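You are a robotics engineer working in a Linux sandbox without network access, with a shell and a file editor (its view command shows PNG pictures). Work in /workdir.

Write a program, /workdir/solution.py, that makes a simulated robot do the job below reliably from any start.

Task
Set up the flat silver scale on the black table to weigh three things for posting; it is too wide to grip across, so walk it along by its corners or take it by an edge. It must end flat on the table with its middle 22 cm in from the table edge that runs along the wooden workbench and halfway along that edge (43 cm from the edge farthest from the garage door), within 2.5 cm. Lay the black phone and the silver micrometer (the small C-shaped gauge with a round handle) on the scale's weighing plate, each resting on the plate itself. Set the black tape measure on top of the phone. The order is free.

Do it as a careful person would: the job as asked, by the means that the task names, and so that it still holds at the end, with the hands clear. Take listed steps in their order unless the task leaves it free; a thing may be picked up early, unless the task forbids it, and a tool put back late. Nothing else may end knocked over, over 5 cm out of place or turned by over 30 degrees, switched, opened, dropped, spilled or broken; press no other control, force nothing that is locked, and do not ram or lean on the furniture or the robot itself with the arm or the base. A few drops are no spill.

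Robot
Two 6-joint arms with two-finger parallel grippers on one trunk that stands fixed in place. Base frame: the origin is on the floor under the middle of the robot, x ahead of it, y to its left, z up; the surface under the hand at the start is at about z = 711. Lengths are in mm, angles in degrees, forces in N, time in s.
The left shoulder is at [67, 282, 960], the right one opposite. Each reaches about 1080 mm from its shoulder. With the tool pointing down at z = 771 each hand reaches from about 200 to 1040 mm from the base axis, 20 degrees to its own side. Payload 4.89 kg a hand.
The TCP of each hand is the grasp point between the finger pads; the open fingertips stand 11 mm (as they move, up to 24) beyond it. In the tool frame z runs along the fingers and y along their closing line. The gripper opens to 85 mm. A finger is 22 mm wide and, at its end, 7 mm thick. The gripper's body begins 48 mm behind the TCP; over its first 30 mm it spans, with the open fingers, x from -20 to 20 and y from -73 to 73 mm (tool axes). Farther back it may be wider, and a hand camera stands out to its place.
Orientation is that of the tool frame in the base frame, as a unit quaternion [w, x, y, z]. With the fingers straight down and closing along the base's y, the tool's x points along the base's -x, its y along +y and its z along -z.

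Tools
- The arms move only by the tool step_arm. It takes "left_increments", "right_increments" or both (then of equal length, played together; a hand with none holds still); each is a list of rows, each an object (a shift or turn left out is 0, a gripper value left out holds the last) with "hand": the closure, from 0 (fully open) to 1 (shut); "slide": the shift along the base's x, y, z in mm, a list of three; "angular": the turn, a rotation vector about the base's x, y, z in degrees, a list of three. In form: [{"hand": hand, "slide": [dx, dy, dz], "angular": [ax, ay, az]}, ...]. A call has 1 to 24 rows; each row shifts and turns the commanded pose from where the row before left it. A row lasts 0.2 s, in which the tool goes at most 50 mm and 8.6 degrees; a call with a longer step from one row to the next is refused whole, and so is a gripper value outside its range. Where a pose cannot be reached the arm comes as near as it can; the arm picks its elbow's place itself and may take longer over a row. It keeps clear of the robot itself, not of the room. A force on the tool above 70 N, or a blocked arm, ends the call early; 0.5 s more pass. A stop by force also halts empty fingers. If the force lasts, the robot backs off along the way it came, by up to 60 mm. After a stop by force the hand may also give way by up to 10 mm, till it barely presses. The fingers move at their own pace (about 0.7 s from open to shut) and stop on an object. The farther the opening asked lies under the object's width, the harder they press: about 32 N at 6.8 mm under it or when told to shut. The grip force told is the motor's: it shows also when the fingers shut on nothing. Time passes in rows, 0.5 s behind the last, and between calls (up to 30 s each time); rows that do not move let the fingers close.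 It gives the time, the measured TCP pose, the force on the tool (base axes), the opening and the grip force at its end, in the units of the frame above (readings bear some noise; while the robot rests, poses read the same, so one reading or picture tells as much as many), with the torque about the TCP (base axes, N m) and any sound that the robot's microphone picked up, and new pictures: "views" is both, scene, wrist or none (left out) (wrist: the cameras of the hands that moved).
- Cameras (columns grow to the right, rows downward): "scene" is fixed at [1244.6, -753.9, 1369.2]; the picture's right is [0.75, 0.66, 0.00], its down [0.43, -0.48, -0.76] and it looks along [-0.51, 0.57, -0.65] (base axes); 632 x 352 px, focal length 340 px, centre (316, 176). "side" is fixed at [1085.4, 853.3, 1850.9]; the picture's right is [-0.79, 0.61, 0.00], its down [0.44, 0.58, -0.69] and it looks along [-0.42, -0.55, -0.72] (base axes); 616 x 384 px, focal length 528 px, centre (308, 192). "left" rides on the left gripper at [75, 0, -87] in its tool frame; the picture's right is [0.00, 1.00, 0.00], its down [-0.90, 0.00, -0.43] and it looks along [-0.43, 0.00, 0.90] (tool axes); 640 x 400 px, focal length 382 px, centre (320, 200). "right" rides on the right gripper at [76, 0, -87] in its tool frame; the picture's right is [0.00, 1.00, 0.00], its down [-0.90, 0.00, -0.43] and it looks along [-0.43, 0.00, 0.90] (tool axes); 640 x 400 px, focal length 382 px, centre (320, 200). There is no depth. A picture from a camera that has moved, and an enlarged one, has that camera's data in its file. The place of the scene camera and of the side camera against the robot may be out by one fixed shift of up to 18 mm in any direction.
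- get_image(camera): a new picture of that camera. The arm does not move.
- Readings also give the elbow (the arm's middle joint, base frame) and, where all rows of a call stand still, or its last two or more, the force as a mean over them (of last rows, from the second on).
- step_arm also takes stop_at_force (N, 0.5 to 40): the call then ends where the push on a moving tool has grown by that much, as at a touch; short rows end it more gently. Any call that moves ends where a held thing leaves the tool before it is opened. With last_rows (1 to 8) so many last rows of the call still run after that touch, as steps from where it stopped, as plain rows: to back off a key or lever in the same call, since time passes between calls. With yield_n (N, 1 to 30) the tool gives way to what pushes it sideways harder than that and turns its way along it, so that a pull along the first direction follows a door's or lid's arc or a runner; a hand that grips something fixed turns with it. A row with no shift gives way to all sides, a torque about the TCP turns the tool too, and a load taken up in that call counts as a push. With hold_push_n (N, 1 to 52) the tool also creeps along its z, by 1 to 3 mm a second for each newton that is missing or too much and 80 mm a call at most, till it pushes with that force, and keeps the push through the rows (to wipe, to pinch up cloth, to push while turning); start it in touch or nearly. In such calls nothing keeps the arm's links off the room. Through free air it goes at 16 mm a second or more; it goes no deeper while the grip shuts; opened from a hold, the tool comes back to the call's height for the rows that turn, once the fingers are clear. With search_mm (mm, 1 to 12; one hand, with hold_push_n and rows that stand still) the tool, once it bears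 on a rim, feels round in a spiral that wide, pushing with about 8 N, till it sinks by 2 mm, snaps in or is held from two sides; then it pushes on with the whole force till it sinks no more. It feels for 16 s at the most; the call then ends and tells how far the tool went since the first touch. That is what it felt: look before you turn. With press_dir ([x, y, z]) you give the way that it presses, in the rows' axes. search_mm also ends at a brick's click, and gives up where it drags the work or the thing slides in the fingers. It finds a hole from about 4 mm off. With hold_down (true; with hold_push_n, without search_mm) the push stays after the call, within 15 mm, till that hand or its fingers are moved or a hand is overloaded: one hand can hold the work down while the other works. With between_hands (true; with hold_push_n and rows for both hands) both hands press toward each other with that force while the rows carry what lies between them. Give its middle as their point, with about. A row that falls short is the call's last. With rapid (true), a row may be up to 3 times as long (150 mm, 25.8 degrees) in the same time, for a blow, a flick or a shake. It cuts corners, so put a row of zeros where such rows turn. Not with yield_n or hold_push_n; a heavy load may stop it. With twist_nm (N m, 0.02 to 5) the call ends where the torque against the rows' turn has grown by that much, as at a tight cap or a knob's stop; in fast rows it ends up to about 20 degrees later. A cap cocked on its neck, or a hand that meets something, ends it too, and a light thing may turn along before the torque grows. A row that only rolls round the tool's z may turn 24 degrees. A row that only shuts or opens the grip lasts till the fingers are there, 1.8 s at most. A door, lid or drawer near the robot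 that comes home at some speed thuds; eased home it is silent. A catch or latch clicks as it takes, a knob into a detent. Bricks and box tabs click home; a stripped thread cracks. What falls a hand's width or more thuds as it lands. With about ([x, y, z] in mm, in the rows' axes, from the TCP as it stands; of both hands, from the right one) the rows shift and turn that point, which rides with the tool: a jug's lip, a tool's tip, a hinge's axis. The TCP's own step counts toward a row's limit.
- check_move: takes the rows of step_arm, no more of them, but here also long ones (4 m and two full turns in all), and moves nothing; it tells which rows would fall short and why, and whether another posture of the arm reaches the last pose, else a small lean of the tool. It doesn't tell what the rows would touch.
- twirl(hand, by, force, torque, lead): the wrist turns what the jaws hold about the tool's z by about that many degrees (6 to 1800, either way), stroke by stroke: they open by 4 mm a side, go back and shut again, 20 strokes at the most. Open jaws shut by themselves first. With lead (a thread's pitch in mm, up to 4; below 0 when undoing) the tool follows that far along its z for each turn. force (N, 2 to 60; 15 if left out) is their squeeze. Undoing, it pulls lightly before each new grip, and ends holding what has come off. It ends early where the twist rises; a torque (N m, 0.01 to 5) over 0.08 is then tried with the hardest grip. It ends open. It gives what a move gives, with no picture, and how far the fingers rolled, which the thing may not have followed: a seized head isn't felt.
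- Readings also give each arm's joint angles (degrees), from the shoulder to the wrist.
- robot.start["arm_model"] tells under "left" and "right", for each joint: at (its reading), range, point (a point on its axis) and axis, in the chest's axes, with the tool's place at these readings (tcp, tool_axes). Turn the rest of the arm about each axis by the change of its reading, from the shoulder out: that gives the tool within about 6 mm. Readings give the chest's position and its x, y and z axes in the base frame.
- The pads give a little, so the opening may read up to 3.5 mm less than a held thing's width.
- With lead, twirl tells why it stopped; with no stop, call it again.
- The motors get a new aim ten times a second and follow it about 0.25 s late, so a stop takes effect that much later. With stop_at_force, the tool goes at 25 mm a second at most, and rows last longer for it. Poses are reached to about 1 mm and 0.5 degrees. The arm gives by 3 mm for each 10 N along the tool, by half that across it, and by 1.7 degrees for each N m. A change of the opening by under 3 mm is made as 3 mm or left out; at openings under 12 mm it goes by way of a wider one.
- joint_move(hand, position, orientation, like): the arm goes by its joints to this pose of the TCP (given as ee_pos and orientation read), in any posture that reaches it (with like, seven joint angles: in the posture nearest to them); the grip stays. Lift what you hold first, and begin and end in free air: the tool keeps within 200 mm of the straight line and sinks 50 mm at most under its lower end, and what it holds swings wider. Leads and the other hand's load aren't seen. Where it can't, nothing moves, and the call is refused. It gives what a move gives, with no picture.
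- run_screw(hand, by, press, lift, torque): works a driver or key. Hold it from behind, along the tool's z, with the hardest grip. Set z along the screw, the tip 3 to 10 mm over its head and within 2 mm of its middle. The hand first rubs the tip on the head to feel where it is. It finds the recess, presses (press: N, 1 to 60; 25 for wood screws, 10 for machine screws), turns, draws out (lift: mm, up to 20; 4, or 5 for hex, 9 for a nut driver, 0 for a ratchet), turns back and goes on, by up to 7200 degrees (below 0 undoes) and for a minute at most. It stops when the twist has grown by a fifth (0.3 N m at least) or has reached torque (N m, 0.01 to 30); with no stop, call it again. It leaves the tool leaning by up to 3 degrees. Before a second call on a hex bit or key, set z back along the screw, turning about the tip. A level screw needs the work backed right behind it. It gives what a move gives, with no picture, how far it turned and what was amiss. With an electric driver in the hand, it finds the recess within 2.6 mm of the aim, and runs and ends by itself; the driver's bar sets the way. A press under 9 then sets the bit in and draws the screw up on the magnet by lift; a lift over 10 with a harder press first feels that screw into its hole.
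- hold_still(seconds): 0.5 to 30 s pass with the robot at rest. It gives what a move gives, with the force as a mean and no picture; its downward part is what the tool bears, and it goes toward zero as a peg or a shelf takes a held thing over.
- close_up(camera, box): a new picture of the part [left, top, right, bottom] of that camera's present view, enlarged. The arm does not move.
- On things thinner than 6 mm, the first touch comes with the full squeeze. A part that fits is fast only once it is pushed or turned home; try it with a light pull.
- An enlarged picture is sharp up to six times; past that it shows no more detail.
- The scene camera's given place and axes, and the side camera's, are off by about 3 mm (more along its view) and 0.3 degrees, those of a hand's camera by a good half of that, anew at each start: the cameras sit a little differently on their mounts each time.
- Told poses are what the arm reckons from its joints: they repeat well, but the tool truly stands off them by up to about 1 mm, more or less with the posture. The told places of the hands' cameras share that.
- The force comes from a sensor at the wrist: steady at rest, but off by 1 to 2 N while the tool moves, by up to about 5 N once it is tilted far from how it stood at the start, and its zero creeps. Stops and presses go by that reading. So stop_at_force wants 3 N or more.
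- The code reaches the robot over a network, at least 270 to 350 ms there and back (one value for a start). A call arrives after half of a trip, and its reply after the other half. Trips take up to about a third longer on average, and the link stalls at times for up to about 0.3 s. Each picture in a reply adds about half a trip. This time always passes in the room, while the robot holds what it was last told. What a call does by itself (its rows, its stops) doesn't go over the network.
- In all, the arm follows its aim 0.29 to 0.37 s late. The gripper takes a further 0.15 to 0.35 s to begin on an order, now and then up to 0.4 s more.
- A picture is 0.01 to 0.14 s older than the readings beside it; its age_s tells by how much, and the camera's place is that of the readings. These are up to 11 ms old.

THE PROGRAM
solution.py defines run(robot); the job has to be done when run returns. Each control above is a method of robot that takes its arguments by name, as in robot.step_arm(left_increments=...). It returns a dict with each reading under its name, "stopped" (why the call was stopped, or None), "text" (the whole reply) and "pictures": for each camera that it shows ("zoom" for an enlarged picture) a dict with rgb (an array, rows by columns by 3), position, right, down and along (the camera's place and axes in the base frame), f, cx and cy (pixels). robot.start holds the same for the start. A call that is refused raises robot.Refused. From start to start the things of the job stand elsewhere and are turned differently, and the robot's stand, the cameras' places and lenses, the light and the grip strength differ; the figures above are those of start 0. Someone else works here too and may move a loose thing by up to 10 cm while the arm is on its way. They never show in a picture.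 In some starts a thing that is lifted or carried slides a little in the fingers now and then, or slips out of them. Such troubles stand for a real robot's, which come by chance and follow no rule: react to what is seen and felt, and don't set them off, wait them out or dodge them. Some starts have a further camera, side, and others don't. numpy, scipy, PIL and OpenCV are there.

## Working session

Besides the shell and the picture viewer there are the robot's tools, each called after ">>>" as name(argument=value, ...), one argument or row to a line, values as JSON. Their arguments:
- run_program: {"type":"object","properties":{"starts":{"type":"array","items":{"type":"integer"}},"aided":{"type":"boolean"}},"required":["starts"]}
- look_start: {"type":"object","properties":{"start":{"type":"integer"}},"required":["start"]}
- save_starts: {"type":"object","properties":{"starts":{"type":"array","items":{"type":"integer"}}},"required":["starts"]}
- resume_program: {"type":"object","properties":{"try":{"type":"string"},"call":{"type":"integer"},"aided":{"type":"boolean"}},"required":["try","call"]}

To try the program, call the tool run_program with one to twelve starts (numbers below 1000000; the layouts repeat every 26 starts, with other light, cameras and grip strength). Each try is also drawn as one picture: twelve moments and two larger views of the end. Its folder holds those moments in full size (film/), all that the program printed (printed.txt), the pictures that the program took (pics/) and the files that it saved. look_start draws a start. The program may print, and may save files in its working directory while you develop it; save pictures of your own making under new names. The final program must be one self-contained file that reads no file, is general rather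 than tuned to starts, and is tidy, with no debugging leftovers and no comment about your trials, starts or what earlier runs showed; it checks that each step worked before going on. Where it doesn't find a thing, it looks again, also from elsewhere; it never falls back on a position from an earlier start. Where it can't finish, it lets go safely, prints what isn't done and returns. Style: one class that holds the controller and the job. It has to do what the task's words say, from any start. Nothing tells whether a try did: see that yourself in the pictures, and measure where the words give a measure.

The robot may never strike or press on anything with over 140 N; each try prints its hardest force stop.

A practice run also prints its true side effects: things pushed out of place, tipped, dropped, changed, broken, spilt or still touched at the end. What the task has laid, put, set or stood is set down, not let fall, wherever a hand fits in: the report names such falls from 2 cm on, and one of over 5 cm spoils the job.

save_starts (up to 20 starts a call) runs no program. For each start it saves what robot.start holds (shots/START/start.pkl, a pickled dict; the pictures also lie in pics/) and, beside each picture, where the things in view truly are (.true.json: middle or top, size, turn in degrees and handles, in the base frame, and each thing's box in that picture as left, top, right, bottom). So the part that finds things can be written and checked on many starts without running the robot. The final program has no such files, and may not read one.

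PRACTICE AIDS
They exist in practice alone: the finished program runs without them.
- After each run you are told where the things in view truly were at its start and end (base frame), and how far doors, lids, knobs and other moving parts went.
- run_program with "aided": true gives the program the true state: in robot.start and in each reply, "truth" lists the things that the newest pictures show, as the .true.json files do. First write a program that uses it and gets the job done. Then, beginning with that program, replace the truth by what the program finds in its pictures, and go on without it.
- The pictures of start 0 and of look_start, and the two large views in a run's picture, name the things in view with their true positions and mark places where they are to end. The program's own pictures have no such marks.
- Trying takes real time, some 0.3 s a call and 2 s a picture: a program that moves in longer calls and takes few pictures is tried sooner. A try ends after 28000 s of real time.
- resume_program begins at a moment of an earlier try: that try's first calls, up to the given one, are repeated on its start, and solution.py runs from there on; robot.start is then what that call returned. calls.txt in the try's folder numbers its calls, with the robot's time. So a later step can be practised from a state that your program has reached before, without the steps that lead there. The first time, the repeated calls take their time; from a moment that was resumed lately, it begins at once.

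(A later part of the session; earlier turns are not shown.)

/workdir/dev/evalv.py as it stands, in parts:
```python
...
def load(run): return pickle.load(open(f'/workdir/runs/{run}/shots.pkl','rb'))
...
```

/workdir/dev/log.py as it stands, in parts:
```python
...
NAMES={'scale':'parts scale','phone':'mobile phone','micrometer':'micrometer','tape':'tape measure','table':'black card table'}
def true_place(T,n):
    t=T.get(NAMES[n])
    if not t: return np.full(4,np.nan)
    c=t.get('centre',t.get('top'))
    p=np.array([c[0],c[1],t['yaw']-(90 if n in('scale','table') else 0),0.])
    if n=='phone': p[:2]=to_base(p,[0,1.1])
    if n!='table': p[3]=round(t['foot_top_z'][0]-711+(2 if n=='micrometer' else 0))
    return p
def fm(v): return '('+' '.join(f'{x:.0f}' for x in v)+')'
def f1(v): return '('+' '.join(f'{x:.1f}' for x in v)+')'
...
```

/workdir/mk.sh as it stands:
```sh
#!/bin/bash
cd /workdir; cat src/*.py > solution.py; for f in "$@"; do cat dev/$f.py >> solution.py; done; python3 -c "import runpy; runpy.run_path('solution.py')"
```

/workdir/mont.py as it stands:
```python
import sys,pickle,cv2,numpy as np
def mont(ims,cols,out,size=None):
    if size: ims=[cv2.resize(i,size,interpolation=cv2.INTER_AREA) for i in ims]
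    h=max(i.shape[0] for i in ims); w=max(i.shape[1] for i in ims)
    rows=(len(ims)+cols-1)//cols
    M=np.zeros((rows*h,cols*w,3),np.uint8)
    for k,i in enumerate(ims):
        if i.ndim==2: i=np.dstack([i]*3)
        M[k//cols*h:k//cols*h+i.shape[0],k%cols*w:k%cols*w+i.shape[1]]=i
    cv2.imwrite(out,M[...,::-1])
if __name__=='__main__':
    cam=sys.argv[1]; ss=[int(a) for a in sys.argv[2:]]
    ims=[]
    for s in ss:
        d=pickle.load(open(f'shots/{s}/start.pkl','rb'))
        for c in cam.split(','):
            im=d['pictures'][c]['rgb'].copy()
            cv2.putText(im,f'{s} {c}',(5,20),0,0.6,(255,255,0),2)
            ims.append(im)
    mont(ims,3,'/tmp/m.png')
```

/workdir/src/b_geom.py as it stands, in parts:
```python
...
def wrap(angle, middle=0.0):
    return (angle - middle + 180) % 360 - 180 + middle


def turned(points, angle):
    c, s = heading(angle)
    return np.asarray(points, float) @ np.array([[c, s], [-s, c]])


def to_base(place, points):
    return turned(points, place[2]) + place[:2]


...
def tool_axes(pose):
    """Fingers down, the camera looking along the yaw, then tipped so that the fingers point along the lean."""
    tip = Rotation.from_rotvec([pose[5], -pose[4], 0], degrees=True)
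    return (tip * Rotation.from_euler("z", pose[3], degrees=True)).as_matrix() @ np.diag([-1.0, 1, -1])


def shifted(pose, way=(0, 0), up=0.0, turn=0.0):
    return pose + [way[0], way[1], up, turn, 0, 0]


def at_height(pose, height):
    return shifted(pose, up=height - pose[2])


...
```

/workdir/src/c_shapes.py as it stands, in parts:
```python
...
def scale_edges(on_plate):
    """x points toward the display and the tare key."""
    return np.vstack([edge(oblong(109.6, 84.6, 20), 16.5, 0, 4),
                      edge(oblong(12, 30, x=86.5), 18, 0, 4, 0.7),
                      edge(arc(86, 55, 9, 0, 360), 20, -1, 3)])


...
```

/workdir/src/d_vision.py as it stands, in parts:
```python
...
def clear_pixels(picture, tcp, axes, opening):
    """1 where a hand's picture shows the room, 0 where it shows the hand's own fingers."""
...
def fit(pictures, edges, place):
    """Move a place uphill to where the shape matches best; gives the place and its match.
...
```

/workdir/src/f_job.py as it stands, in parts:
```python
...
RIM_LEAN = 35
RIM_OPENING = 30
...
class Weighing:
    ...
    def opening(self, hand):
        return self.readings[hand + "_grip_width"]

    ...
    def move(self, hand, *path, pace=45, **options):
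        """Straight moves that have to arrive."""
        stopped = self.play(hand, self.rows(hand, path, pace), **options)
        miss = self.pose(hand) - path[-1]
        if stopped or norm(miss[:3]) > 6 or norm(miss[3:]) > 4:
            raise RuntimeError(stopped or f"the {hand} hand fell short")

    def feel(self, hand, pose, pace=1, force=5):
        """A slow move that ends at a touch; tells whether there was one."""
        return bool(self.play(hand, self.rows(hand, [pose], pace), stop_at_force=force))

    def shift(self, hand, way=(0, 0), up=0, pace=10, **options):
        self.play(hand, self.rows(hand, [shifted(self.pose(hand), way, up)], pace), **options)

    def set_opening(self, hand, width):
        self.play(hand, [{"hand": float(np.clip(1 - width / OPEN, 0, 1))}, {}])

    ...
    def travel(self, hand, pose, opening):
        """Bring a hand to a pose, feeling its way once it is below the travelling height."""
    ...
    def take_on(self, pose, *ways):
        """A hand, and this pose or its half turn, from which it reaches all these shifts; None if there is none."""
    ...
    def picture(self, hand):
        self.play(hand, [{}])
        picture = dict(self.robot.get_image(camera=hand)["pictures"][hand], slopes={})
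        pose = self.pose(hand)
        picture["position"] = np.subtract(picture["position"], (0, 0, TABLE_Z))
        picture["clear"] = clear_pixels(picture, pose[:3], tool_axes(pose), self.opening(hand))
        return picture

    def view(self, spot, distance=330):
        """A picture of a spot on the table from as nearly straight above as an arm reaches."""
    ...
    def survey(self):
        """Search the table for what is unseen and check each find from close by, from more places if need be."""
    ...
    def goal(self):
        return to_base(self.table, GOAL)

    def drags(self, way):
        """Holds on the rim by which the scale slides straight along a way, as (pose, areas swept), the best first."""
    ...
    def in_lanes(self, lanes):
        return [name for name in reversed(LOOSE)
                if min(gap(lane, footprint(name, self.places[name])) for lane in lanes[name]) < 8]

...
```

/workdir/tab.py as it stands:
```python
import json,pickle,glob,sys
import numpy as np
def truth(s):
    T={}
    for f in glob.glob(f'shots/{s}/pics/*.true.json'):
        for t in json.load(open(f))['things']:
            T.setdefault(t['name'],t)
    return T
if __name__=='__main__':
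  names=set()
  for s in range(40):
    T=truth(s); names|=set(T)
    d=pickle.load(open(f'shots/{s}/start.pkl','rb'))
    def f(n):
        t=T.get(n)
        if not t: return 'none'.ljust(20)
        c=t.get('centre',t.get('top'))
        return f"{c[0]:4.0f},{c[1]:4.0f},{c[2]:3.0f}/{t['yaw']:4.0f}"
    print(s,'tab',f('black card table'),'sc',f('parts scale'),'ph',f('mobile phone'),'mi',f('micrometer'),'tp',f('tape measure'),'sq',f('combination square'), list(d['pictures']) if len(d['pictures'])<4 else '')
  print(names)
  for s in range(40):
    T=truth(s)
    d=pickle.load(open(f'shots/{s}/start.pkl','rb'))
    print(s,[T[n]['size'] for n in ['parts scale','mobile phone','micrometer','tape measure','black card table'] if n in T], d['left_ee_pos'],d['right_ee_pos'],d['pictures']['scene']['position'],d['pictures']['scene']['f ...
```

```bash
cd /workdir && sed -n 1,45p runs/028_start133/log.txt | cut -c1-200; python3 - <<'E'
import pickle,numpy as np
np.set_printoptions(precision=1,suppress=True)
T=pickle.load(open('runs/028_start133/track.pkl','rb'))
for n,who,r,t in T:
    if 88<=n<=135:
        s=t['scale']
        print(n,who[-3:],r['left_ee_pos'],r['left_ft_force'],r['left_grip_width'],s.get('centre'),s.get('tilt'),s.get('foot_top_z'),(r.get('stopped') or '')[:40])
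print(T[0][3]['scale'])
E
```

```text
[0] survey
  [75] #13 survey scale ok 0.59 (1014 55 0 0) err (-5.6 2.6 0.1 0.0)  
  [79] #14 survey phone ok 0.57 (745 -129 21 0) err (-1.5 1.2 -0.6 0.0)  
  [84] #15 survey micrometer ok 0.78 (291 220 97 0) err (3.3 -2.1 0.1 0.0)  
  [89] #16 survey tape ok 0.51 (548 -133 198 0) err (-0.7 0.8 -1.5 0.0)  
[91] drag left (900 84 32 -90 35 0) way (-354 89)
  [101] MOVED scale (1020 52 0 0)->(1026 52 0 0) tilt 0 hand 130 w 0/85 in ['drag', 'set_opening', 'set_opening']
  [102] MOVED scale (1026 52 0 0)->(1031 51 -1 0) tilt 0 hand 134 w 30/85 in ['drag', 'set_opening', 'set_opening']
   fingers 0.0->30.0 (-5.1 0.6 5.0) (-0.8 0.2 2.6)
Setback: the fingers did not shut on the rim
  [112] #18 look scale ok 0.60 (1026 54 -1 0) err (-4.9 3.2 0.1 0.0)  
[114] drag left (912 68 32 89 35 -1) way (-365 89)
  [123] STOP stopped in row 2 (left hand): the held thing left the tool; the commanded pose is now the 
  [123] MOVED scale (1031 51 -1 0)->(1039 51 -1 -6) tilt 2 hand 125 w 0/85 in ['drag', 'set_opening', 'set_opening']
  [124] MOVED scale (1039 51 -1 -6)->(1045 51 -1 -6) tilt 2 hand 134 w 30/85 in ['drag', 'set_opening', 'set_opening']
   fingers 0.0->30.0 (-2.8 0.8 2.5) (-0.5 0.5 2.7)
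Setback: the fingers did not shut on the rim
  [134] #20 look scale MISS 0.45 (1047 56 -2 0) err (2.4 5.5 -0.5 6.0) BAD 
[134] survey
  [168] #26 survey scale ok 0.49 (1030 53 -1 0) err (-14.6 1.9 -0.4 6.0) BAD 
[170] drag left (918 98 32 89 35 -1) way (-370 91)
  [181] MOVED scale (1045 51 -1 -6)->(1050 51 -1 -6) tilt 2 hand 141 w 30/85 in ['drag', 'set_opening', 'set_opening']
   fingers 0.0->30.0 (-0.5 0.6 2.5) (-0.4 0.3 2.7)
Setback: the fingers did not shut on the rim
  [191] #28 look scale ok 0.47 (1034 53 358 0) err (-16.4 1.5 -1.1 6.0) BAD 
[193] drag left (919 45 32 88 35 -1) way (-373 91)
  [203] MOVED scale (1050 51 -1 -6)->(1054 51 -1 -7) tilt 2 hand 136 w 30/85 in ['drag', 'set_opening', 'set_opening']
   fingers 0.0->30.0 (-0.8 0.6 2.8) (-0.5 0.6 2.3)
Setback: the fingers did not shut on the rim
  [213] #30 look scale ok 0.45 (1036 52 358 0) err (-17.7 1.2 -0.9 7.0) BAD 
[215] drag left (923 74 32 88 35 -1) way (-375 91)
   fingers 0.0->30.0 (-0.8 0.4 2.5) (-1.1 0.7 2.7)
Setback: the fingers did not shut on the rim
  [235] #32 look scale ok 0.44 (1039 52 358 0) err (-16.8 1.2 -1.1 7.0) BAD 
[237] drag left (928 116 32 88 35 -1) way (-378 91)
  [247] MOVED scale (1054 51 -1 -7)->(1059 50 -2 -7) tilt 2 hand 148 w 30/85 in ['drag', 'set_opening', 'set_opening']
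   fingers 0.0->30.0 (-1.2 0.3 2.2) (-0.8 0.6 2.4)
Setback: the fingers did not shut on the rim
  [257] #34 look scale ok 0.43 (1042 52 357 0) err (-16.8 2.0 -0.9 7.0) BAD 
[259] drag left (930 94 32 87 35 -2) way (-381 92)
  [269] MOVED scale (1059 50 -2 -7)->(1063 49 -3 -7) tilt 2 hand 142 w 30/85 in ['drag', 'set_opening', 'set_opening']
   fingers 0.0->30.0 (-0.8 0.6 2.7) (-0.6 0.4 2.4)
Setback: the fingers did not shut on the rim
  [279] #36 look scale ok 0.42 (1045 51 356 0) err (-17.6 2.1 -0.8 7.0) BAD 
[281] drag left (932 71 32 86 35 -2) way (-385 93)
88 ['picture', 'picture', 'play'] [420.0, 519.6, 1060.1] [0.2, -0.5, -0.5] 85.2 [1020.0, 52.0, 720.0] 0 [711.0, 729.0] 
90 ['_move', 'move', 'play'] [419.9, 519.6, 1060.1] [0.3, 0.1, -0.6] 85.2 [1020.0, 52.0, 720.0] 0 [711.0, 729.0] 
93 ['_move', 'move', 'play'] [885.4, 85.4, 841.3] [-0.8, 0.7, 2.8] 85.2 [1020.0, 52.0, 720.0] 0 [711.0, 729.0] 
94 ['set_opening', 'set_opening', 'play'] [885.7, 84.4, 841.3] [-0.5, 0.6, 2.4] 30.4 [1020.0, 52.0, 720.0] 0 [711.0, 729.0] 
95 ['_move', 'move', 'play'] [885.7, 84.4, 802.5] [-0.8, 0.1, 2.9] 30.4 [1020.0, 52.0, 720.0] 0 [711.0, 729.0] 
96 ['drag', 'feel', 'play'] [885.9, 84.4, 746.6] [-0.6, 0.4, 3.1] 30.4 [1020.0, 52.0, 720.0] 0 [711.0, 729.0] 
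97 ['picture', 'picture', 'play'] [885.8, 84.3, 746.7] [-0.6, 0.4, 2.9] 30.4 [1020.0, 52.0, 720.0] 0 [711.0, 729.0] 
99 ['drag', 'feel', 'play'] [885.8, 84.0, 742.1] [-0.2, 0.4, 4.4] 30.0 [1020.0, 52.0, 720.0] 0 [711.0, 729.0] stopped in row 10 (left hand): the force
100 ['_move', 'move', 'play'] [900.5, 84.9, 743.8] [-1.0, 0.5, 2.8] 30.4 [1020.0, 52.0, 720.0] 0 [711.0, 729.0] 
101 ['set_opening', 'set_opening', 'play'] [899.0, 84.3, 744.7] [-5.1, 0.6, 5.0] 0.0 [1026.0, 52.0, 720.0] 0 [711.0, 729.0] 
102 ['set_opening', 'set_opening', 'play'] [900.4, 84.7, 744.5] [-0.8, 0.2, 2.6] 30.0 [1031.0, 51.0, 720.0] 0 [711.0, 729.0] 
103 ['drag', 'shift', 'play'] [879.4, 85.1, 744.9] [-0.6, 0.5, 2.8] 30.0 [1031.0, 51.0, 720.0] 0 [711.0, 729.0] 
104 ['_move', 'move', 'play'] [419.8, 519.9, 1061.6] [0.2, -0.4, -0.5] 30.0 [1031.0, 51.0, 720.0] 0 [711.0, 729.0] 
110 ['_move', 'move', 'play'] [420.0, 519.8, 1061.5] [-0.1, -0.4, -0.3] 30.0 [1031.0, 51.0, 720.0] 0 [711.0, 729.0] 
111 ['picture', 'picture', 'play'] [420.1, 519.8, 1061.5] [-0.1, -0.5, -0.2] 30.0 [1031.0, 51.0, 720.0] 0 [711.0, 729.0] 
113 ['_move', 'move', 'play'] [420.1, 519.8, 1061.5] [-0.3, -0.4, -0.7] 30.0 [1031.0, 51.0, 720.0] 0 [711.0, 729.0] 
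116 ['_move', 'move', 'play'] [897.2, 69.4, 841.0] [-0.7, 0.4, 2.6] 30.0 [1031.0, 51.0, 720.0] 0 [711.0, 729.0] 
117 ['_move', 'move', 'play'] [896.4, 67.2, 802.6] [-0.8, 0.8, 2.5] 30.0 [1031.0, 51.0, 720.0] 0 [711.0, 729.0] 
118 ['drag', 'feel', 'play'] [898.6, 68.3, 746.5] [-0.6, 0.6, 2.7] 30.0 [1031.0, 51.0, 720.0] 0 [711.0, 729.0] 
119 ['picture', 'picture', 'play'] [898.6, 68.3, 746.5] [-0.9, 0.4, 2.6] 30.0 [1031.0, 51.0, 720.0] 0 [711.0, 729.0] 
121 ['drag', 'feel', 'play'] [897.8, 68.4, 742.1] [-0.3, 0.0, 3.7] 29.6 [1031.0, 51.0, 720.0] 0 [711.0, 729.0] stopped in row 10 (left hand): the force
122 ['_move', 'move', 'play'] [912.4, 68.2, 743.6] [-1.2, 0.3, 2.5] 30.0 [1031.0, 51.0, 720.0] 0 [711.0, 729.0] 
123 ['set_opening', 'set_opening', 'play'] [911.9, 68.3, 743.3] [-2.8, 0.8, 2.5] 0.0 [1039.0, 51.0, 718.0] 2 [705.0, 731.0] stopped in row 2 (left hand): the held t
124 ['set_opening', 'set_opening', 'play'] [912.1, 68.2, 743.4] [-0.5, 0.5, 2.7] 30.0 [1045.0, 51.0, 718.0] 2 [705.0, 731.0] 
125 ['drag', 'shift', 'play'] [891.2, 68.6, 744.3] [-0.4, 0.2, 2.4] 30.0 [1045.0, 51.0, 718.0] 2 [705.0, 731.0] 
126 ['_move', 'move', 'play'] [419.1, 519.7, 1061.2] [0.1, -0.3, -0.7] 30.0 [1045.0, 51.0, 718.0] 2 [705.0, 731.0] 
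132 ['_move', 'move', 'play'] [419.2, 519.7, 1061.2] [0.0, -0.3, -0.4] 30.0 [1045.0, 51.0, 718.0] 2 [705.0, 731.0] 
133 ['picture', 'picture', 'play'] [419.1, 519.8, 1061.3] [0.0, -0.3, -0.6] 30.0 [1045.0, 51.0, 718.0] 2 [705.0, 731.0] 
135 ['_move', 'move', 'play'] [419.2, 519.7, 1061.2] [0.0, -0.1, -0.4] 30.0 [1045.0, 51.0, 718.0] 2 [705.0, 731.0] 
{'name': 'parts scale', 'centre': [1020.0, 52.0, 720.0], 'size': [170.0, 220.0, 18.0], 'yaw': 90.0, 'tilt': 0, 'foot_top_z': [711.0, 729.0]}
```

```bash
cd /workdir && for d in runs/*_start{3,29,107,133}; do echo $d; done; ls runs | tr '\n' ' '; echo; ls shots | tr '\n' ' '; ls dev old
```

```text
runs/015_start3
runs/020_start29
runs/025_start107
runs/026_start107
runs/028_start133
003_start15 004_start0 005_start20 006_start20 007_start20 008_start1 008_start13 008_start15 009_start9 010_start0 010_start15 011_start0 012_start0 013_start20 014_start1 014_start13 015_start11 015_start12 015_start15 015_start2 015_start21 015_start3 015_start7 015_start8 016_start21 016_start9 017_start14 017_start21 018_start10 018_start16 018_start17 018_start4 018_start5 018_start6 019_start18 019_start19 019_start22 019_start23 019_start24 019_start25 020_start23 020_start26 020_start27 020_start28 020_start29 020_start30 020_start31 020_start32 021_start33 021_start34 021_start35 021_start36 021_start37 021_start38 022_start33 023_start33 024_start27 024_start33 024_start39 025_start100 025_start101 025_start102 025_start103 025_start104 025_start105 025_start106 025_start107 025_start108 025_start109 025_start110 025_start111 026_start105 026_start107 027_start111 027_start113 027_start115 027_start116 027_start118 027_start119 027_start120 027_start127 028_start130 028_start133 028_start137 028_start140 028_start144 028_start151 
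0 1 10 11 12 13 14 15 16 17 18 19 2 20 21 22 23 24 25 26 27 28 29 3 30 31 32 33 34 35 36 37 38 39 4 5 6 7 8 9 dev:
base.py
base2.py
base3.py
cm.py
crop.py
crutch.py
e1.py
e2.py
e3.py
e4.py
e5.py
e6.py
evalv.py
fp.py
lay.py
lay2.py
log.py
show.py
shut.py
t1.py
t2.py
trk.py
v1.py
v2.py
v3.py
v4.py
v5.py
v6.py
v7.py
v8.py
vis0.py
x1.py
x2.py
x3.py
x4.py
x5.py
x6.py
x7.py

old:
final_a.py
src_v1
src_v2
src_v3
```

```bash
cd /workdir && cat dev/show.py; cat dev/shut.py; cat > dev/rim.py <<'E'
import sys,glob,pickle,numpy as np,runpy,os
np.set_printoptions(precision=1,suppress=True,linewidth=200)
os.system('cat src/*.py dev/log.py > /tmp/s.py'); G=runpy.run_path('/tmp/s.py'); globals().update(G)
for d in sorted(glob.glob('runs/0[12]*')):
    if not os.path.exists(d+'/shots.pkl') or not os.path.exists(d+'/track.pkl'): continue
    S=pickle.load(open(d+'/shots.pkl','rb')); T=pickle.load(open(d+'/track.pkl','rb'))
    for i,s in enumerate(S):
        if not (s['tag'].startswith('confirm') and s['w']<35 and norm(s['pose'][4:])>25): continue
        tp=true_place(s['truth'],'scale')
        if np.isnan(tp[0]): continue
        p=dict(s['pic'],slopes={}); p['clear']=clear_pixels(p,s['pose'][:3],tool_axes(s['pose']),s['w'])
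        b=s['places']['scale']; inw=s['pose'][4:]/norm(s['pose'][4:])
        pl,m=fit([p],scale_edges(False),b)
        hold=turned(s['pose'][:2]+19*inw-b[:2],-b[2])
        e=lambda q:(to_base(q,hold)-to_base(tp,hold))@inw
        after=[t for t in T if t[0]>s['call']][:8]
        k=next((j for j,t in enumerate(after) if 'set_opening' in t[1]),None)
        txt=''
        if k is not None:
            r=after[k][2]; h=s['cam']; q=true_place({'parts scale':after[k][3]['scale']},'scale')
            txt=f"w {r[h+'_grip_width']:.1f} moved {(q-tp)[:2]@inw:.0f} tilt {after[k][3]['scale']['tilt']} F {np.array(r[h+'_ft_force'])}"
        print(d[5:],i,S[i-1]['tag'][:4],f'x {tp[0]:.0f} used {e(b):5.1f} close {e(pl):5.1f} m {m:.2f}',txt)
E
python3 dev/rim.py
```

```text
# show.py run:idx[:thing] ...  -> /tmp/m.png, truth drawn in green
from evalv import *
ims=[]; C={}
for a in sys.argv[1:]:
    r,i,*n=a.split(':'); S=C.setdefault(r,None) or load(r); C[r]=S; sh=S[int(i)]; p=prep(sh); items=[]
    for k in n:
        tp=true_place(sh['truth'],k); e=THINGS[k]['edges'](tp[3]>0); items.append((e,tp,(0,255,0)))
        pl,m=fit([p],e,tp); print(a,sh["tag"],f1(pl-tp),round(m,2))
    ims.append(draw(p,items,text=f'{r} {i} {sh["tag"]}'))
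mont(ims,3 if len(ims)>4 or len(ims)==3 else 2,'/tmp/m.png')
# how far a thing moved as the fingers shut on it, in its own frame
import sys,pickle,glob,numpy as np
sys.path.insert(0,'dev')
from evalv import *
for d in sorted(sum((glob.glob(f'/workdir/runs/{a}_*') for a in sys.argv[1:]),[])):
    T=pickle.load(open(d+'/track.pkl','rb')); out=[]
    for i,(n,who,r,th) in enumerate(T):
        if 'set_opening' in who and 'grip' in who and 'travel' not in who:
            for k in LOOSE:
                a,b=T[i-1][3][k],th[k]
                if not a or not b: continue
                pa,pb=true_place({NAMES[k]:a},k),true_place({NAMES[k]:b},k)
                h=min(PARKED,key=lambda h:norm(np.array(r[h+'_ee_pos'][:2])-pa[:2]))
                if norm(np.array(r[h+'_ee_pos'][:2])-to_base(pa,THINGS[k]['grip']))<12:
                    out.append(f"{k[:5]} mv{f1(np.r_[turned((pb-pa)[:2],-pa[2]),wrap(pb[2]-pa[2])])} tcp{f1(turned(np.array(r[h+'_ee_pos'][:2])-pb[:2],-pb[2])-THINGS[k]['grip'])} w{r[h+'_grip_width']:.1f}")
    print(d[-11:],'; '.join(o for o in out if o[:5] in ('phone',)))
014_start1 21 view x 887 used   0.8 close  -2.5 m 0.37 w 84.8 moved 0 tilt 0 F [0.7 1.  0. ]
014_start1 31 view x 887 used   0.7 close  -2.5 m 0.37 w 85.1 moved 0 tilt 0 F [0.3 0.6 1.3]
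014_start1 41 view x 887 used   0.7 close  -2.9 m 0.37 w 85.1 moved 0 tilt 0 F [0.6 0.5 0.8]
014_start1 51 view x 887 used   0.7 close  -1.9 m 0.32 w 12.8 moved 5 tilt 0 F [-3.9  0.7  3.6]
014_start13 9 view x 714 used  -0.2 close   0.4 m 0.32 w 85.3 moved 0 tilt 0 F [ 1.2 -0.2  0.5]
014_start13 19 view x 714 used  -0.2 close   0.5 m 0.34 w 85.3 moved 0 tilt 0 F [ 1.9 -0.7  0. ]
014_start13 29 view x 714 used  -0.1 close   0.0 m 0.33 w 85.3 moved 0 tilt 0 F [ 1.7 -0.9  0.2]
014_start13 39 view x 714 used  -0.3 close  -0.0 m 0.32 w 85.3 moved 0 tilt 0 F [ 1.2 -0.1  0.4]
014_start13 49 view x 714 used  -0.4 close   0.1 m 0.34 w 84.8 moved 0 tilt 0 F [ 1.  -0.1  0.6]
014_start13 59 view x 714 used  -0.1 close   0.4 m 0.33 w 85.3 moved 0 tilt 0 F [ 0.8 -0.3  0.2]
014_start13 69 view x 714 used  -0.1 close  -0.2 m 0.33 w 85.3 moved 0 tilt 0 F [ 1.7 -1.3  0.4]
014_start13 79 view x 714 used  -0.3 close   0.4 m 0.32 w 85.3 moved 0 tilt 0 F [ 1.7 -0.8 -0.5]
014_start13 89 view x 714 used  -0.3 close   0.3 m 0.33 w 85.3 moved 0 tilt 0 F [ 1.1 -1.2 -0.2]
014_start13 99 view x 714 used  -0.3 close   0.5 m 0.34 w 85.3 moved 0 tilt 0 F [ 1.  -0.8  0.1]
014_start13 109 view x 714 used  -0.2 close   0.2 m 0.33 w 84.8 moved 0 tilt 0 F [ 1.6 -0.6  0. ]
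014_start13 119 view x 714 used  -0.2 close   0.4 m 0.32 w 19.2 moved 0 tilt 0 F [ 3.2 -2.4 -0.5]
015_start11 14 view x 915 used  -1.8 close   0.1 m 0.34 w 11.5 moved 5 tilt 0 F [-1.3  1.9  3. ]
015_start12 10 view x 846 used  -0.1 close   1.3 m 0.32 w 12.3 moved 4 tilt 0 F [-3.6 -3.3  1.7]
015_start15 20 view x 1067 used  -1.0 close  -4.1 m 0.34 w 12.0 moved 5 tilt 0 F [-3.3  0.   1.9]
015_start2 21 view x 1030 used   0.0 close  -3.7 m 0.41 w 12.7 moved 5 tilt 0 F [-2.5 -0.6  2.9]
015_start21 14 view x 790 used  -2.5 close  -1.9 m 0.30 w 11.5 moved 2 tilt 0 F [-2.   0.4  1. ]
015_start3 9 view x 1020 used   0.0 close  -2.3 m 0.41 w 17.2 moved 1 tilt 0 F [-5.  -0.6  1.3]
015_start3 11 view x 675 used   2.6 close  -2.8 m 0.33 w 18.9 moved 2 tilt 1 F [-5.   0.1  1.4]
015_start7 14 view x 936 used  -2.1 close  -0.9 m 0.22 w 0.0 moved 10 tilt 0 F [-1.7  0.8  0.4]
015_start7 16 view x 1005 used -64.1 close -51.1 m 0.16 w 29.9 moved 0 tilt 0 F [-0.1  0.8  0.4]
015_start7 18 view x 1005 used  -2.3 close   0.2 m 0.30 w 13.3 moved 2 tilt 0 F [-2.7  2.2  4. ]
015_start8 9 view x 816 used   3.0 close  -0.7 m 0.42 w 12.9 moved 8 tilt 0 F [-1.5 -2.4  2.2]
015_start8 11 view x 721 used   2.0 close  -0.7 m 0.34 w 17.6 moved 1 tilt 1 F [ 1.2 -3.7  3.3]
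018_start10 9 view x 898 used   0.2 close   0.7 m 0.28 w 14.0 moved 1 tilt 0 F [-4.6 -2.5  4.4]
018_start16 9 view x 994 used   0.7 close  -0.4 m 0.40 w 12.0 moved 4 tilt 0 F [-3.6  1.6  0.6]
018_start4 9 view x 826 used   2.4 close   0.4 m 0.42 w 12.4 moved 5 tilt 0 F [-3.9  2.   1.5]
018_start5 9 view x 884 used   0.4 close  -2.4 m 0.31 w 14.4 moved 1 tilt 0 F [-2.8 -1.5 -0.7]
018_start6 9 view x 889 used   0.4 close   0.1 m 0.60 w 12.5 moved 4 tilt 0 F [ 0.6 -0.3 -0.5]
019_start18 9 view x 862 used  -0.5 close  -1.6 m 0.27 w 14.9 moved 1 tilt 0 F [-1.5  0.9  1.1]
019_start19 9 view x 891 used   0.3 close  -2.2 m 0.37 w 15.1 moved 1 tilt 0 F [-3.7  0.2  0.1]
019_start22 9 view x 887 used   1.4 close   1.7 m 0.32 w 15.3 moved 1 tilt 1 F [-4.4 -1.6  1.7]
019_start23 13 view x 1006 used -90.0 close -89.6 m 0.01 w 85.3 moved 0 tilt 0 F [-0.8  0.4  0.1]
019_start23 15 view x 1006 used  -3.9 close  -0.2 m 0.40 w 0.0 moved 4 tilt 0 F [ 3.1  0.9 -0.6]
019_start23 17 view x 1012 used  -3.1 close  -1.6 m 0.32 w 0.0 moved 8 tilt 0 F [ 0.9 -0.2 -0.3]
019_start23 19 view x 1025 used  -3.9 close  -2.1 m 0.33 w 85.3 moved 0 tilt 0 F [-0.1  0.2  0.3]
019_start23 21 view x 1025 used  -3.9 close  -1.8 m 0.25 w 85.3 moved 0 tilt 0 F [ 1.1  0.2 -0.6]
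019_start23 23 view x 1025 used  -3.8 close  -3.1 m 0.23 w 11.1 moved 0 tilt 0 F [-2.6 -1.7  0.8]
019_start23 25 view x 976 used  -4.1 close  -2.6 m 0.31 w 10.5 moved 0 tilt 0 F [2.1 0.8 1.9]
019_start23 27 view x 980 used  -3.7 close  -1.8 m 0.30 w 11.6 moved 0 tilt 0 F [0.8 1.  1.6]
019_start23 29 view x 789 used  -3.3 close  -2.2 m 0.29 w 11.9 moved 0 tilt 0 F [1.2 0.6 0. ]
019_start24 9 view x 822 used  -0.5 close  -0.1 m 0.33 w 13.7 moved 1 tilt 0 F [-5.  -1.7 -0.1]
019_start25 9 view x 751 used  -1.5 close  -1.2 m 0.27 w 13.2 moved 0 tilt 0 F [-1.3 -2.1  0.4]
020_start23 21 aim< x 920 used   1.4 close  -1.8 m 0.29 w 15.7 moved 1 tilt 0 F [-0.3 -0.9  0.2]
020_start26 13 aim< x 790 used   0.0 close  -0.2 m 0.55 w 11.8 moved 2 tilt 0 F [-2.2 -0.9  1.4]
020_start27 17 aim< x 887 used  -0.6 close  -2.7 m 0.44 w 12.3 moved 2 tilt 0 F [-1.5  0.5  2.2]
020_start28 19 aim< x 1030 used  -1.4 close  -1.4 m 0.41 w 12.5 moved 1 tilt 0 F [-0.9 -0.6 -2.8]
020_start29 11 aim< x 1020 used  -0.4 close  -3.2 m 0.42 w 14.4 moved 1 tilt 0 F [-2.6 -0.5  1. ]
020_start30 11 aim< x 826 used  -0.2 close   2.6 m 0.37 w 12.4 moved 3 tilt 0 F [-2.4  0.1 -0.2]
020_start31 23 aim< x 980 used -97.4 close -97.0 m 0.12 w 85.1 moved 0 tilt 0 F [-0.1 -0.2 -0.2]
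020_start31 31 aim< x 980 used  -0.7 close   1.2 m 0.28 w 14.5 moved 0 tilt 0 F [-3.1  0.7  0.6]
020_start32 17 aim< x 889 used   0.8 close  -0.8 m 0.44 w 15.5 moved 1 tilt 0 F [-2.4 -0.8 -1.5]
021_start33 23 aim< x 936 used  -0.0 close  -1.0 m 0.32 w 15.0 moved 1 tilt 0 F [-3.2 -1.8 -0.5]
021_start34 9 view x 816 used  -2.3 close   0.7 m 0.36 w 12.0 moved 1 tilt 0 F [-0.9 -2.8  1.7]
021_start35 26 aim< x 940 used  -0.6 close  -4.4 m 0.34 w 13.7 moved 1 tilt 0 F [-4.3 -1.2 -1.7]
021_start36 11 aim< x 898 used  -1.4 close  -1.7 m 0.29 w 12.5 moved 1 tilt 0 F [-3.2 -0.6 -1.3]
021_start37 15 aim< x 970 used  -1.3 close   0.3 m 0.33 w 12.8 moved 1 tilt 0 F [-1.  -1.   0.5]
021_start37 34 aim< x 613 used   1.5 close  -0.4 m 0.31 w 14.8 moved 1 tilt 0 F [-0.8 -3.4 -2.4]
021_start38 19 aim< x 901 used  -0.5 close  -0.5 m 0.31 w 14.7 moved 0 tilt 0 F [ 0.  -0.5  0. ]
021_start38 37 aim< x 679 used   0.9 close   0.1 m 0.25 w 15.4 moved 1 tilt 0 F [-0.6 -2.3 -0.9]
024_start27 16 aim< x 887 used  -0.7 close  -2.4 m 0.40 w 12.3 moved 3 tilt 0 F [-3.5  0.2  2.5]
024_start33 28 aim< x 936 used  -0.0 close  -1.5 m 0.31 w 14.7 moved 1 tilt 0 F [-2.5 -1.8  0. ]
024_start39 19 aim< x 714 used  -0.2 close  -2.6 m 0.35 w 11.9 moved 2 tilt 0 F [-2.4 -1.   0.2]
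026_start105 15 aim< x 887 used   0.2 close   0.8 m 0.35 w 15.2 moved 1 tilt 0 F [-3.8  0.8 -0.9]
026_start107 9 view x 1020 used  -3.1 close   0.8 m 0.35 w 11.7 moved 0 tilt 0 F [-0.7  1.7 -0.5]
027_start111 17 aim< x 936 used   0.3 close  -0.6 m 0.29 w 12.9 moved 3 tilt 0 F [-2.5  0.2  1. ]
027_start113 23 aim< x 1008 used   0.1 close  -1.8 m 0.32 w 15.7 moved 1 tilt 0 F [-2.2 -1.9  0.5]
027_start115 23 aim< x 970 used  -1.6 close   0.7 m 0.29 w 12.0 moved 2 tilt 0 F [-2.8 -0.8 -0.7]
027_start116 19 aim< x 901 used   1.2 close  -3.2 m 0.25 w 14.8 moved 1 tilt 0 F [-2.1 -0.2 -1.1]
027_start118 11 aim< x 927 used  -0.1 close   0.2 m 0.38 w 12.0 moved 3 tilt 0 F [-3.3 -0.7 -1.5]
027_start119 17 view x 1067 used  -0.1 close   0.8 m 0.31 w 12.5 moved 2 tilt 0 F [-2.5 -1.7 -0.4]
027_start120 11 aim< x 994 used  -1.6 close  -3.3 m 0.41 w 12.0 moved 2 tilt 0 F [-3.  -1.2  1.1]
027_start127 11 aim< x 920 used  -0.3 close  -1.3 m 0.44 w 12.2 moved 2 tilt 0 F [-3.   0.7  1.2]
028_start130 11 aim< x 764 used  25.7 close  21.5 m 0.10 w 85.1 moved 0 tilt 0 F [ 0.3  0.2 -0.1]
028_start130 15 aim< x 764 used  -0.1 close  -2.3 m 0.34 w 14.8 moved 1 tilt 1 F [ 1.  -1.9 -0.7]
028_start133 17 view x 1020 used  -5.7 close  -3.7 m 0.41 w 0.0 moved 6 tilt 0 F [-5.1  0.6  5. ]
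028_start133 19 view x 1031 used  -5.0 close  -0.1 m 0.31 w 0.0 moved 8 tilt 2 F [-2.8  0.8  2.5]
028_start133 27 view x 1045 used -14.3 close  -7.3 m 0.23 w 0.0 moved 0 tilt 2 F [-0.5  0.6  2.5]
028_start133 29 view x 1050 used -16.7 close  -9.3 m 0.35 w 0.0 moved 0 tilt 2 F [-0.8  0.6  2.8]
028_start133 31 view x 1054 used -17.5 close  -9.9 m 0.23 w 0.0 moved 0 tilt 2 F [-0.8  0.4  2.5]
028_start133 33 view x 1056 used -15.6 close  -6.3 m 0.22 w 0.0 moved 0 tilt 2 F [-1.2  0.3  2.2]
028_start133 35 view x 1059 used -16.3 close -10.1 m 0.21 w 0.0 moved 0 tilt 2 F [-0.8  0.6  2.7]
028_start133 37 view x 1063 used -17.6 close  -9.2 m 0.24 w 0.0 moved 0 tilt 2 F [-0.3  0.5  2.4]
028_start133 39 view x 1067 used -18.4 close -17.6 m 0.28 w 0.0 moved 0 tilt 2 F [-0.8  0.2  2.7]
028_start133 41 view x 1069 used -19.4 close  -8.5 m 0.23 w 0.0 moved 0 tilt 3 F [-0.7  0.5  2.3]
028_start133 43 view x 1069 used -14.7 close  -9.7 m 0.23 w 0.0 moved 0 tilt 3 F [-0.1  0.5  2.3]
028_start133 45 view x 1075 used -21.6 close -10.6 m 0.29 
028_start133 47 view x 1075 used -12.8 close  -6.8 m 0.37 w 0.0 moved 1 tilt 3 F [-0.5  0.7  2.8]
028_start133 49 view x 1087 used -16.9 close -15.7 m 0.17 
028_start133 51 view x 1087 used -17.1 close  -9.8 m 0.19 
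028_start133 53 view x 1087 used -16.8 close -15.1 m 0.18 
028_start133 55 view x 1087 used -19.2 close  -7.7 m 0.21 w 0.0 moved 0 tilt 3 F [-0.8  0.7  2.5]
028_start133 57 view x 1088 used -20.5 close  -5.7 m 0.35 
028_start133 59 view x 1088 used -17.6 close  -5.8 m 0.37 
028_start133 61 view x 1088 used -20.0 close  -5.2 m 0.24 w 30.0 moved 0 tilt 3 F [-0.1  0.2  0. ]
028_start133 63 view x 1088 used -14.5 close -15.5 m 0.25 w 0.0 moved 0 tilt 3 F [ 0.3 -0.6  0.6]
028_start133 65 view x 1096 used -18.4 close  -9.4 m 0.21 
028_start133 67 view x 1096 used -19.5 close  -3.7 m 0.32 w 84.8 moved 0 tilt 3 F [-1.   0.5  2. ]
028_start133 70 view x 1096 used  -9.9 close  -8.9 m 0.22 w 0.0 moved 3 tilt 5 F [-1.   1.   2.9]
028_start137 15 aim< x 936 used  -1.0 close  -1.7 m 0.35 w 14.5 moved 0 tilt 0 F [-3.9  0.7 -0.8]
028_start140 11 aim< x 898 used  -0.3 close  -1.8 m 0.30 w 15.3 moved 0 tilt 0 F [-1.8 -0.4  0.6]
028_start144 11 aim< x 927 used  -0.5 close  -1.7 m 0.34 w 14.0 moved 0 tilt 0 F [-1.4 -1.7 -3.7]
028_start151 13 view x 790 used  -1.1 close  -1.0 m 0.34 w 14.1 moved 1 tilt 0 F [ 0.3 -1.8  0.1]
```

```bash
cd /workdir && cat dev/evalv.py | head -60; cd dev && python3 show.py 028_start133:13:scale 028_start133:17:scale 028_start133:28:scale 028_start133:29:scale
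```

```text
import sys,pickle,glob,json,time,os
sys.path.insert(0,'/workdir'); sys.path.insert(0,'/workdir/dev')
for f in sorted(glob.glob('/workdir/src/*.py')): exec(open(f).read())
from tab import truth
from mont import mont
cv2.setNumThreads(1)
NAMES={'scale':'parts scale','phone':'mobile phone','micrometer':'micrometer','tape':'tape measure','table':'black card table'}
def true_place(T,n):
    t=T.get(NAMES[n])
    if not t: return np.full(4,np.nan)
    c=t.get('centre',t.get('top'))
    p=np.array([c[0],c[1],t['yaw']-(90 if n in('scale','table') else 0),0.])
    if n=='phone': p[:2]=to_base(p,[0,1.1])
    if n!='table':
        p[3]=round(t['foot_top_z'][0]-711+(2 if n=='micrometer' else 0))
        for h in (0,18,29):
            if abs(p[3]-h)<2.5: p[3]=h
    return p
def load(run): return pickle.load(open(f'/workdir/runs/{run}/shots.pkl','rb'))
def prep(sh):
    p=dict(sh['pic']); p['clear']=clear_pixels(p,sh['pose'][:3],tool_axes(sh['pose']),sh['w']); p['slopes']={}; p['smooth']=brightness(p,1.6); return p
def draw(p,items,zoom=1,g=0.7,text=''):
    im=(255*(p['rgb']/255.)**g).astype(np.uint8); im[p['clear']<.5,2]=120
    im=cv2.resize(im,None,fx=zoom,fy=zoom,interpolation=cv2.INTER_CUBIC)
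    for e,pl,col in items:
        uv=project(p,np.c_[to_base(pl,e[:,:2]),pl[3]+e[:,2]])
        for u,v in (uv+.5)*zoom-.5:
            if abs(u)<1e4 and abs(v)<1e4: cv2.circle(im,(int(round(u)),int(round(v))),1,col,-1)
    cv2.putText(im,text,(5,18),0,.55,(255,255,0),2)
    return im
def fm(v): return '('+' '.join(f'{x:.0f}' for x in v)+')'
def f1(v): return '('+' '.join(f'{x:.1f}' for x in v)+')'
028_start133:13:scale view<survey (-5.6 2.6 0.2 0.0) 0.59
028_start133:17:scale confirm<confirm (-3.7 -2.1 -0.1 0.0) 0.41
028_start133:28:scale view<look (1.4 0.9 1.4 0.0) 0.39
028_start133:29:scale confirm<confirm (-4.5 0.4 -0.7 0.0) 0.38
```

View /tmp/m.png

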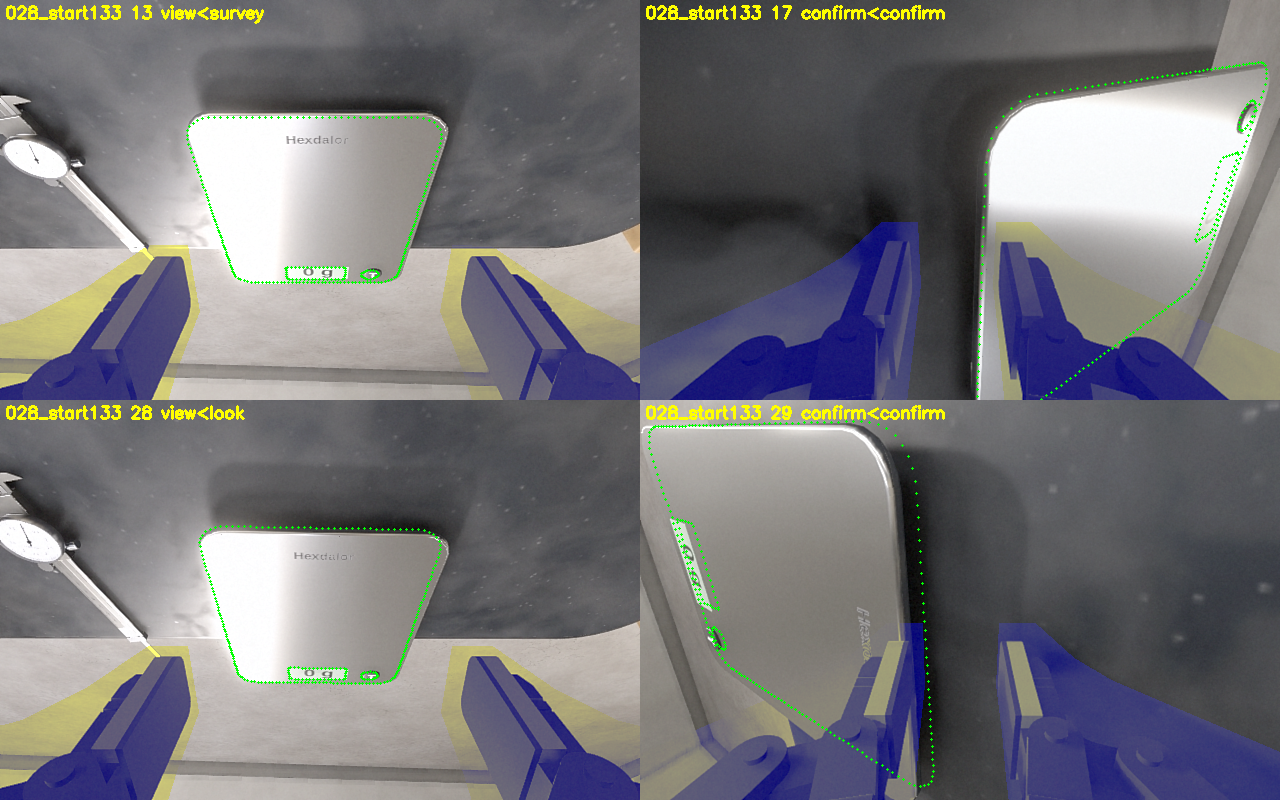

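```bash
cd /workdir && cp -r src old/src_v4 && cat > dev/x8.py <<'E'

# pinch depth sweep with the true place
class Sweep(Logged):
    def run(s):
        s.survey()
        g0=Weighing.goal(s); k=0
        tp=lambda: true_place(s.robot.T,'scale')
        for depth in (6,9,12,3,15,6):
            s.view(tp()[:2]); p=tp(); p[3]=0; s.places['scale']=p.copy()
            way=(g0-p[:2]); way=way/norm(way)*45 if norm(way)>60 else np.array([0,-40.]) if k%2 else np.array([0,40.]); k+=1
            for pose,lanes in s.drags(way)[:20]:
                out=-15*pose[4:]/RIM_LEAN
                plan=s.take_on(pose,1.5*out,(0,0),way,way+1.5*out)
                if plan and not s.in_lanes(lanes): break
            else: print('no hold'); continue
            hand,pose=plan; inw=-out/15; F=lambda: f1(s.readings[hand+'_ft_force']); d=lambda:f'{(tp()-p)[:2]@inw:.0f} yaw {wrap(tp()[2]-p[2]):.0f} tilt {s.robot.T[NAMES["scale"]]["tilt"]}'
            s.travel(hand,shifted(pose,out,60),RIM_OPENING); s.feel(hand,shifted(pose,out,4),pace=4); s.feel(hand,shifted(pose,out,-7))
            pose=at_height(shifted(pose,depth*inw),s.pose(hand)[2]+2.4)
            s.move(hand,shifted(pose,out-depth*inw),pose,pace=3); s.picture(hand); a=f'depth {depth} {hand} at {fm(p)} in: {d()} F {F()}'
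            s.set_opening(hand,0); s.picture(hand); a+=f' | shut: w {s.opening(hand):.1f} {d()} F {F()}'
            q=tp(); h=s.pose(hand); s.shift(hand,way); s.picture(hand); a+=f' | lag {f1((tp()-q)[:2]-(s.pose(hand)-h)[:2])} w {s.opening(hand):.1f} tilt {s.robot.T[NAMES["scale"]]["tilt"]}'
            q=tp(); s.set_opening(hand,RIM_OPENING); s.shift(hand,1.4*out,1,pace=6); s.picture(hand); print('SWEEP',a,'| left',f1((tp()-q)[:3]))
Logged=Sweep
E
./mk.sh log x8
```

```text
(no output)
```

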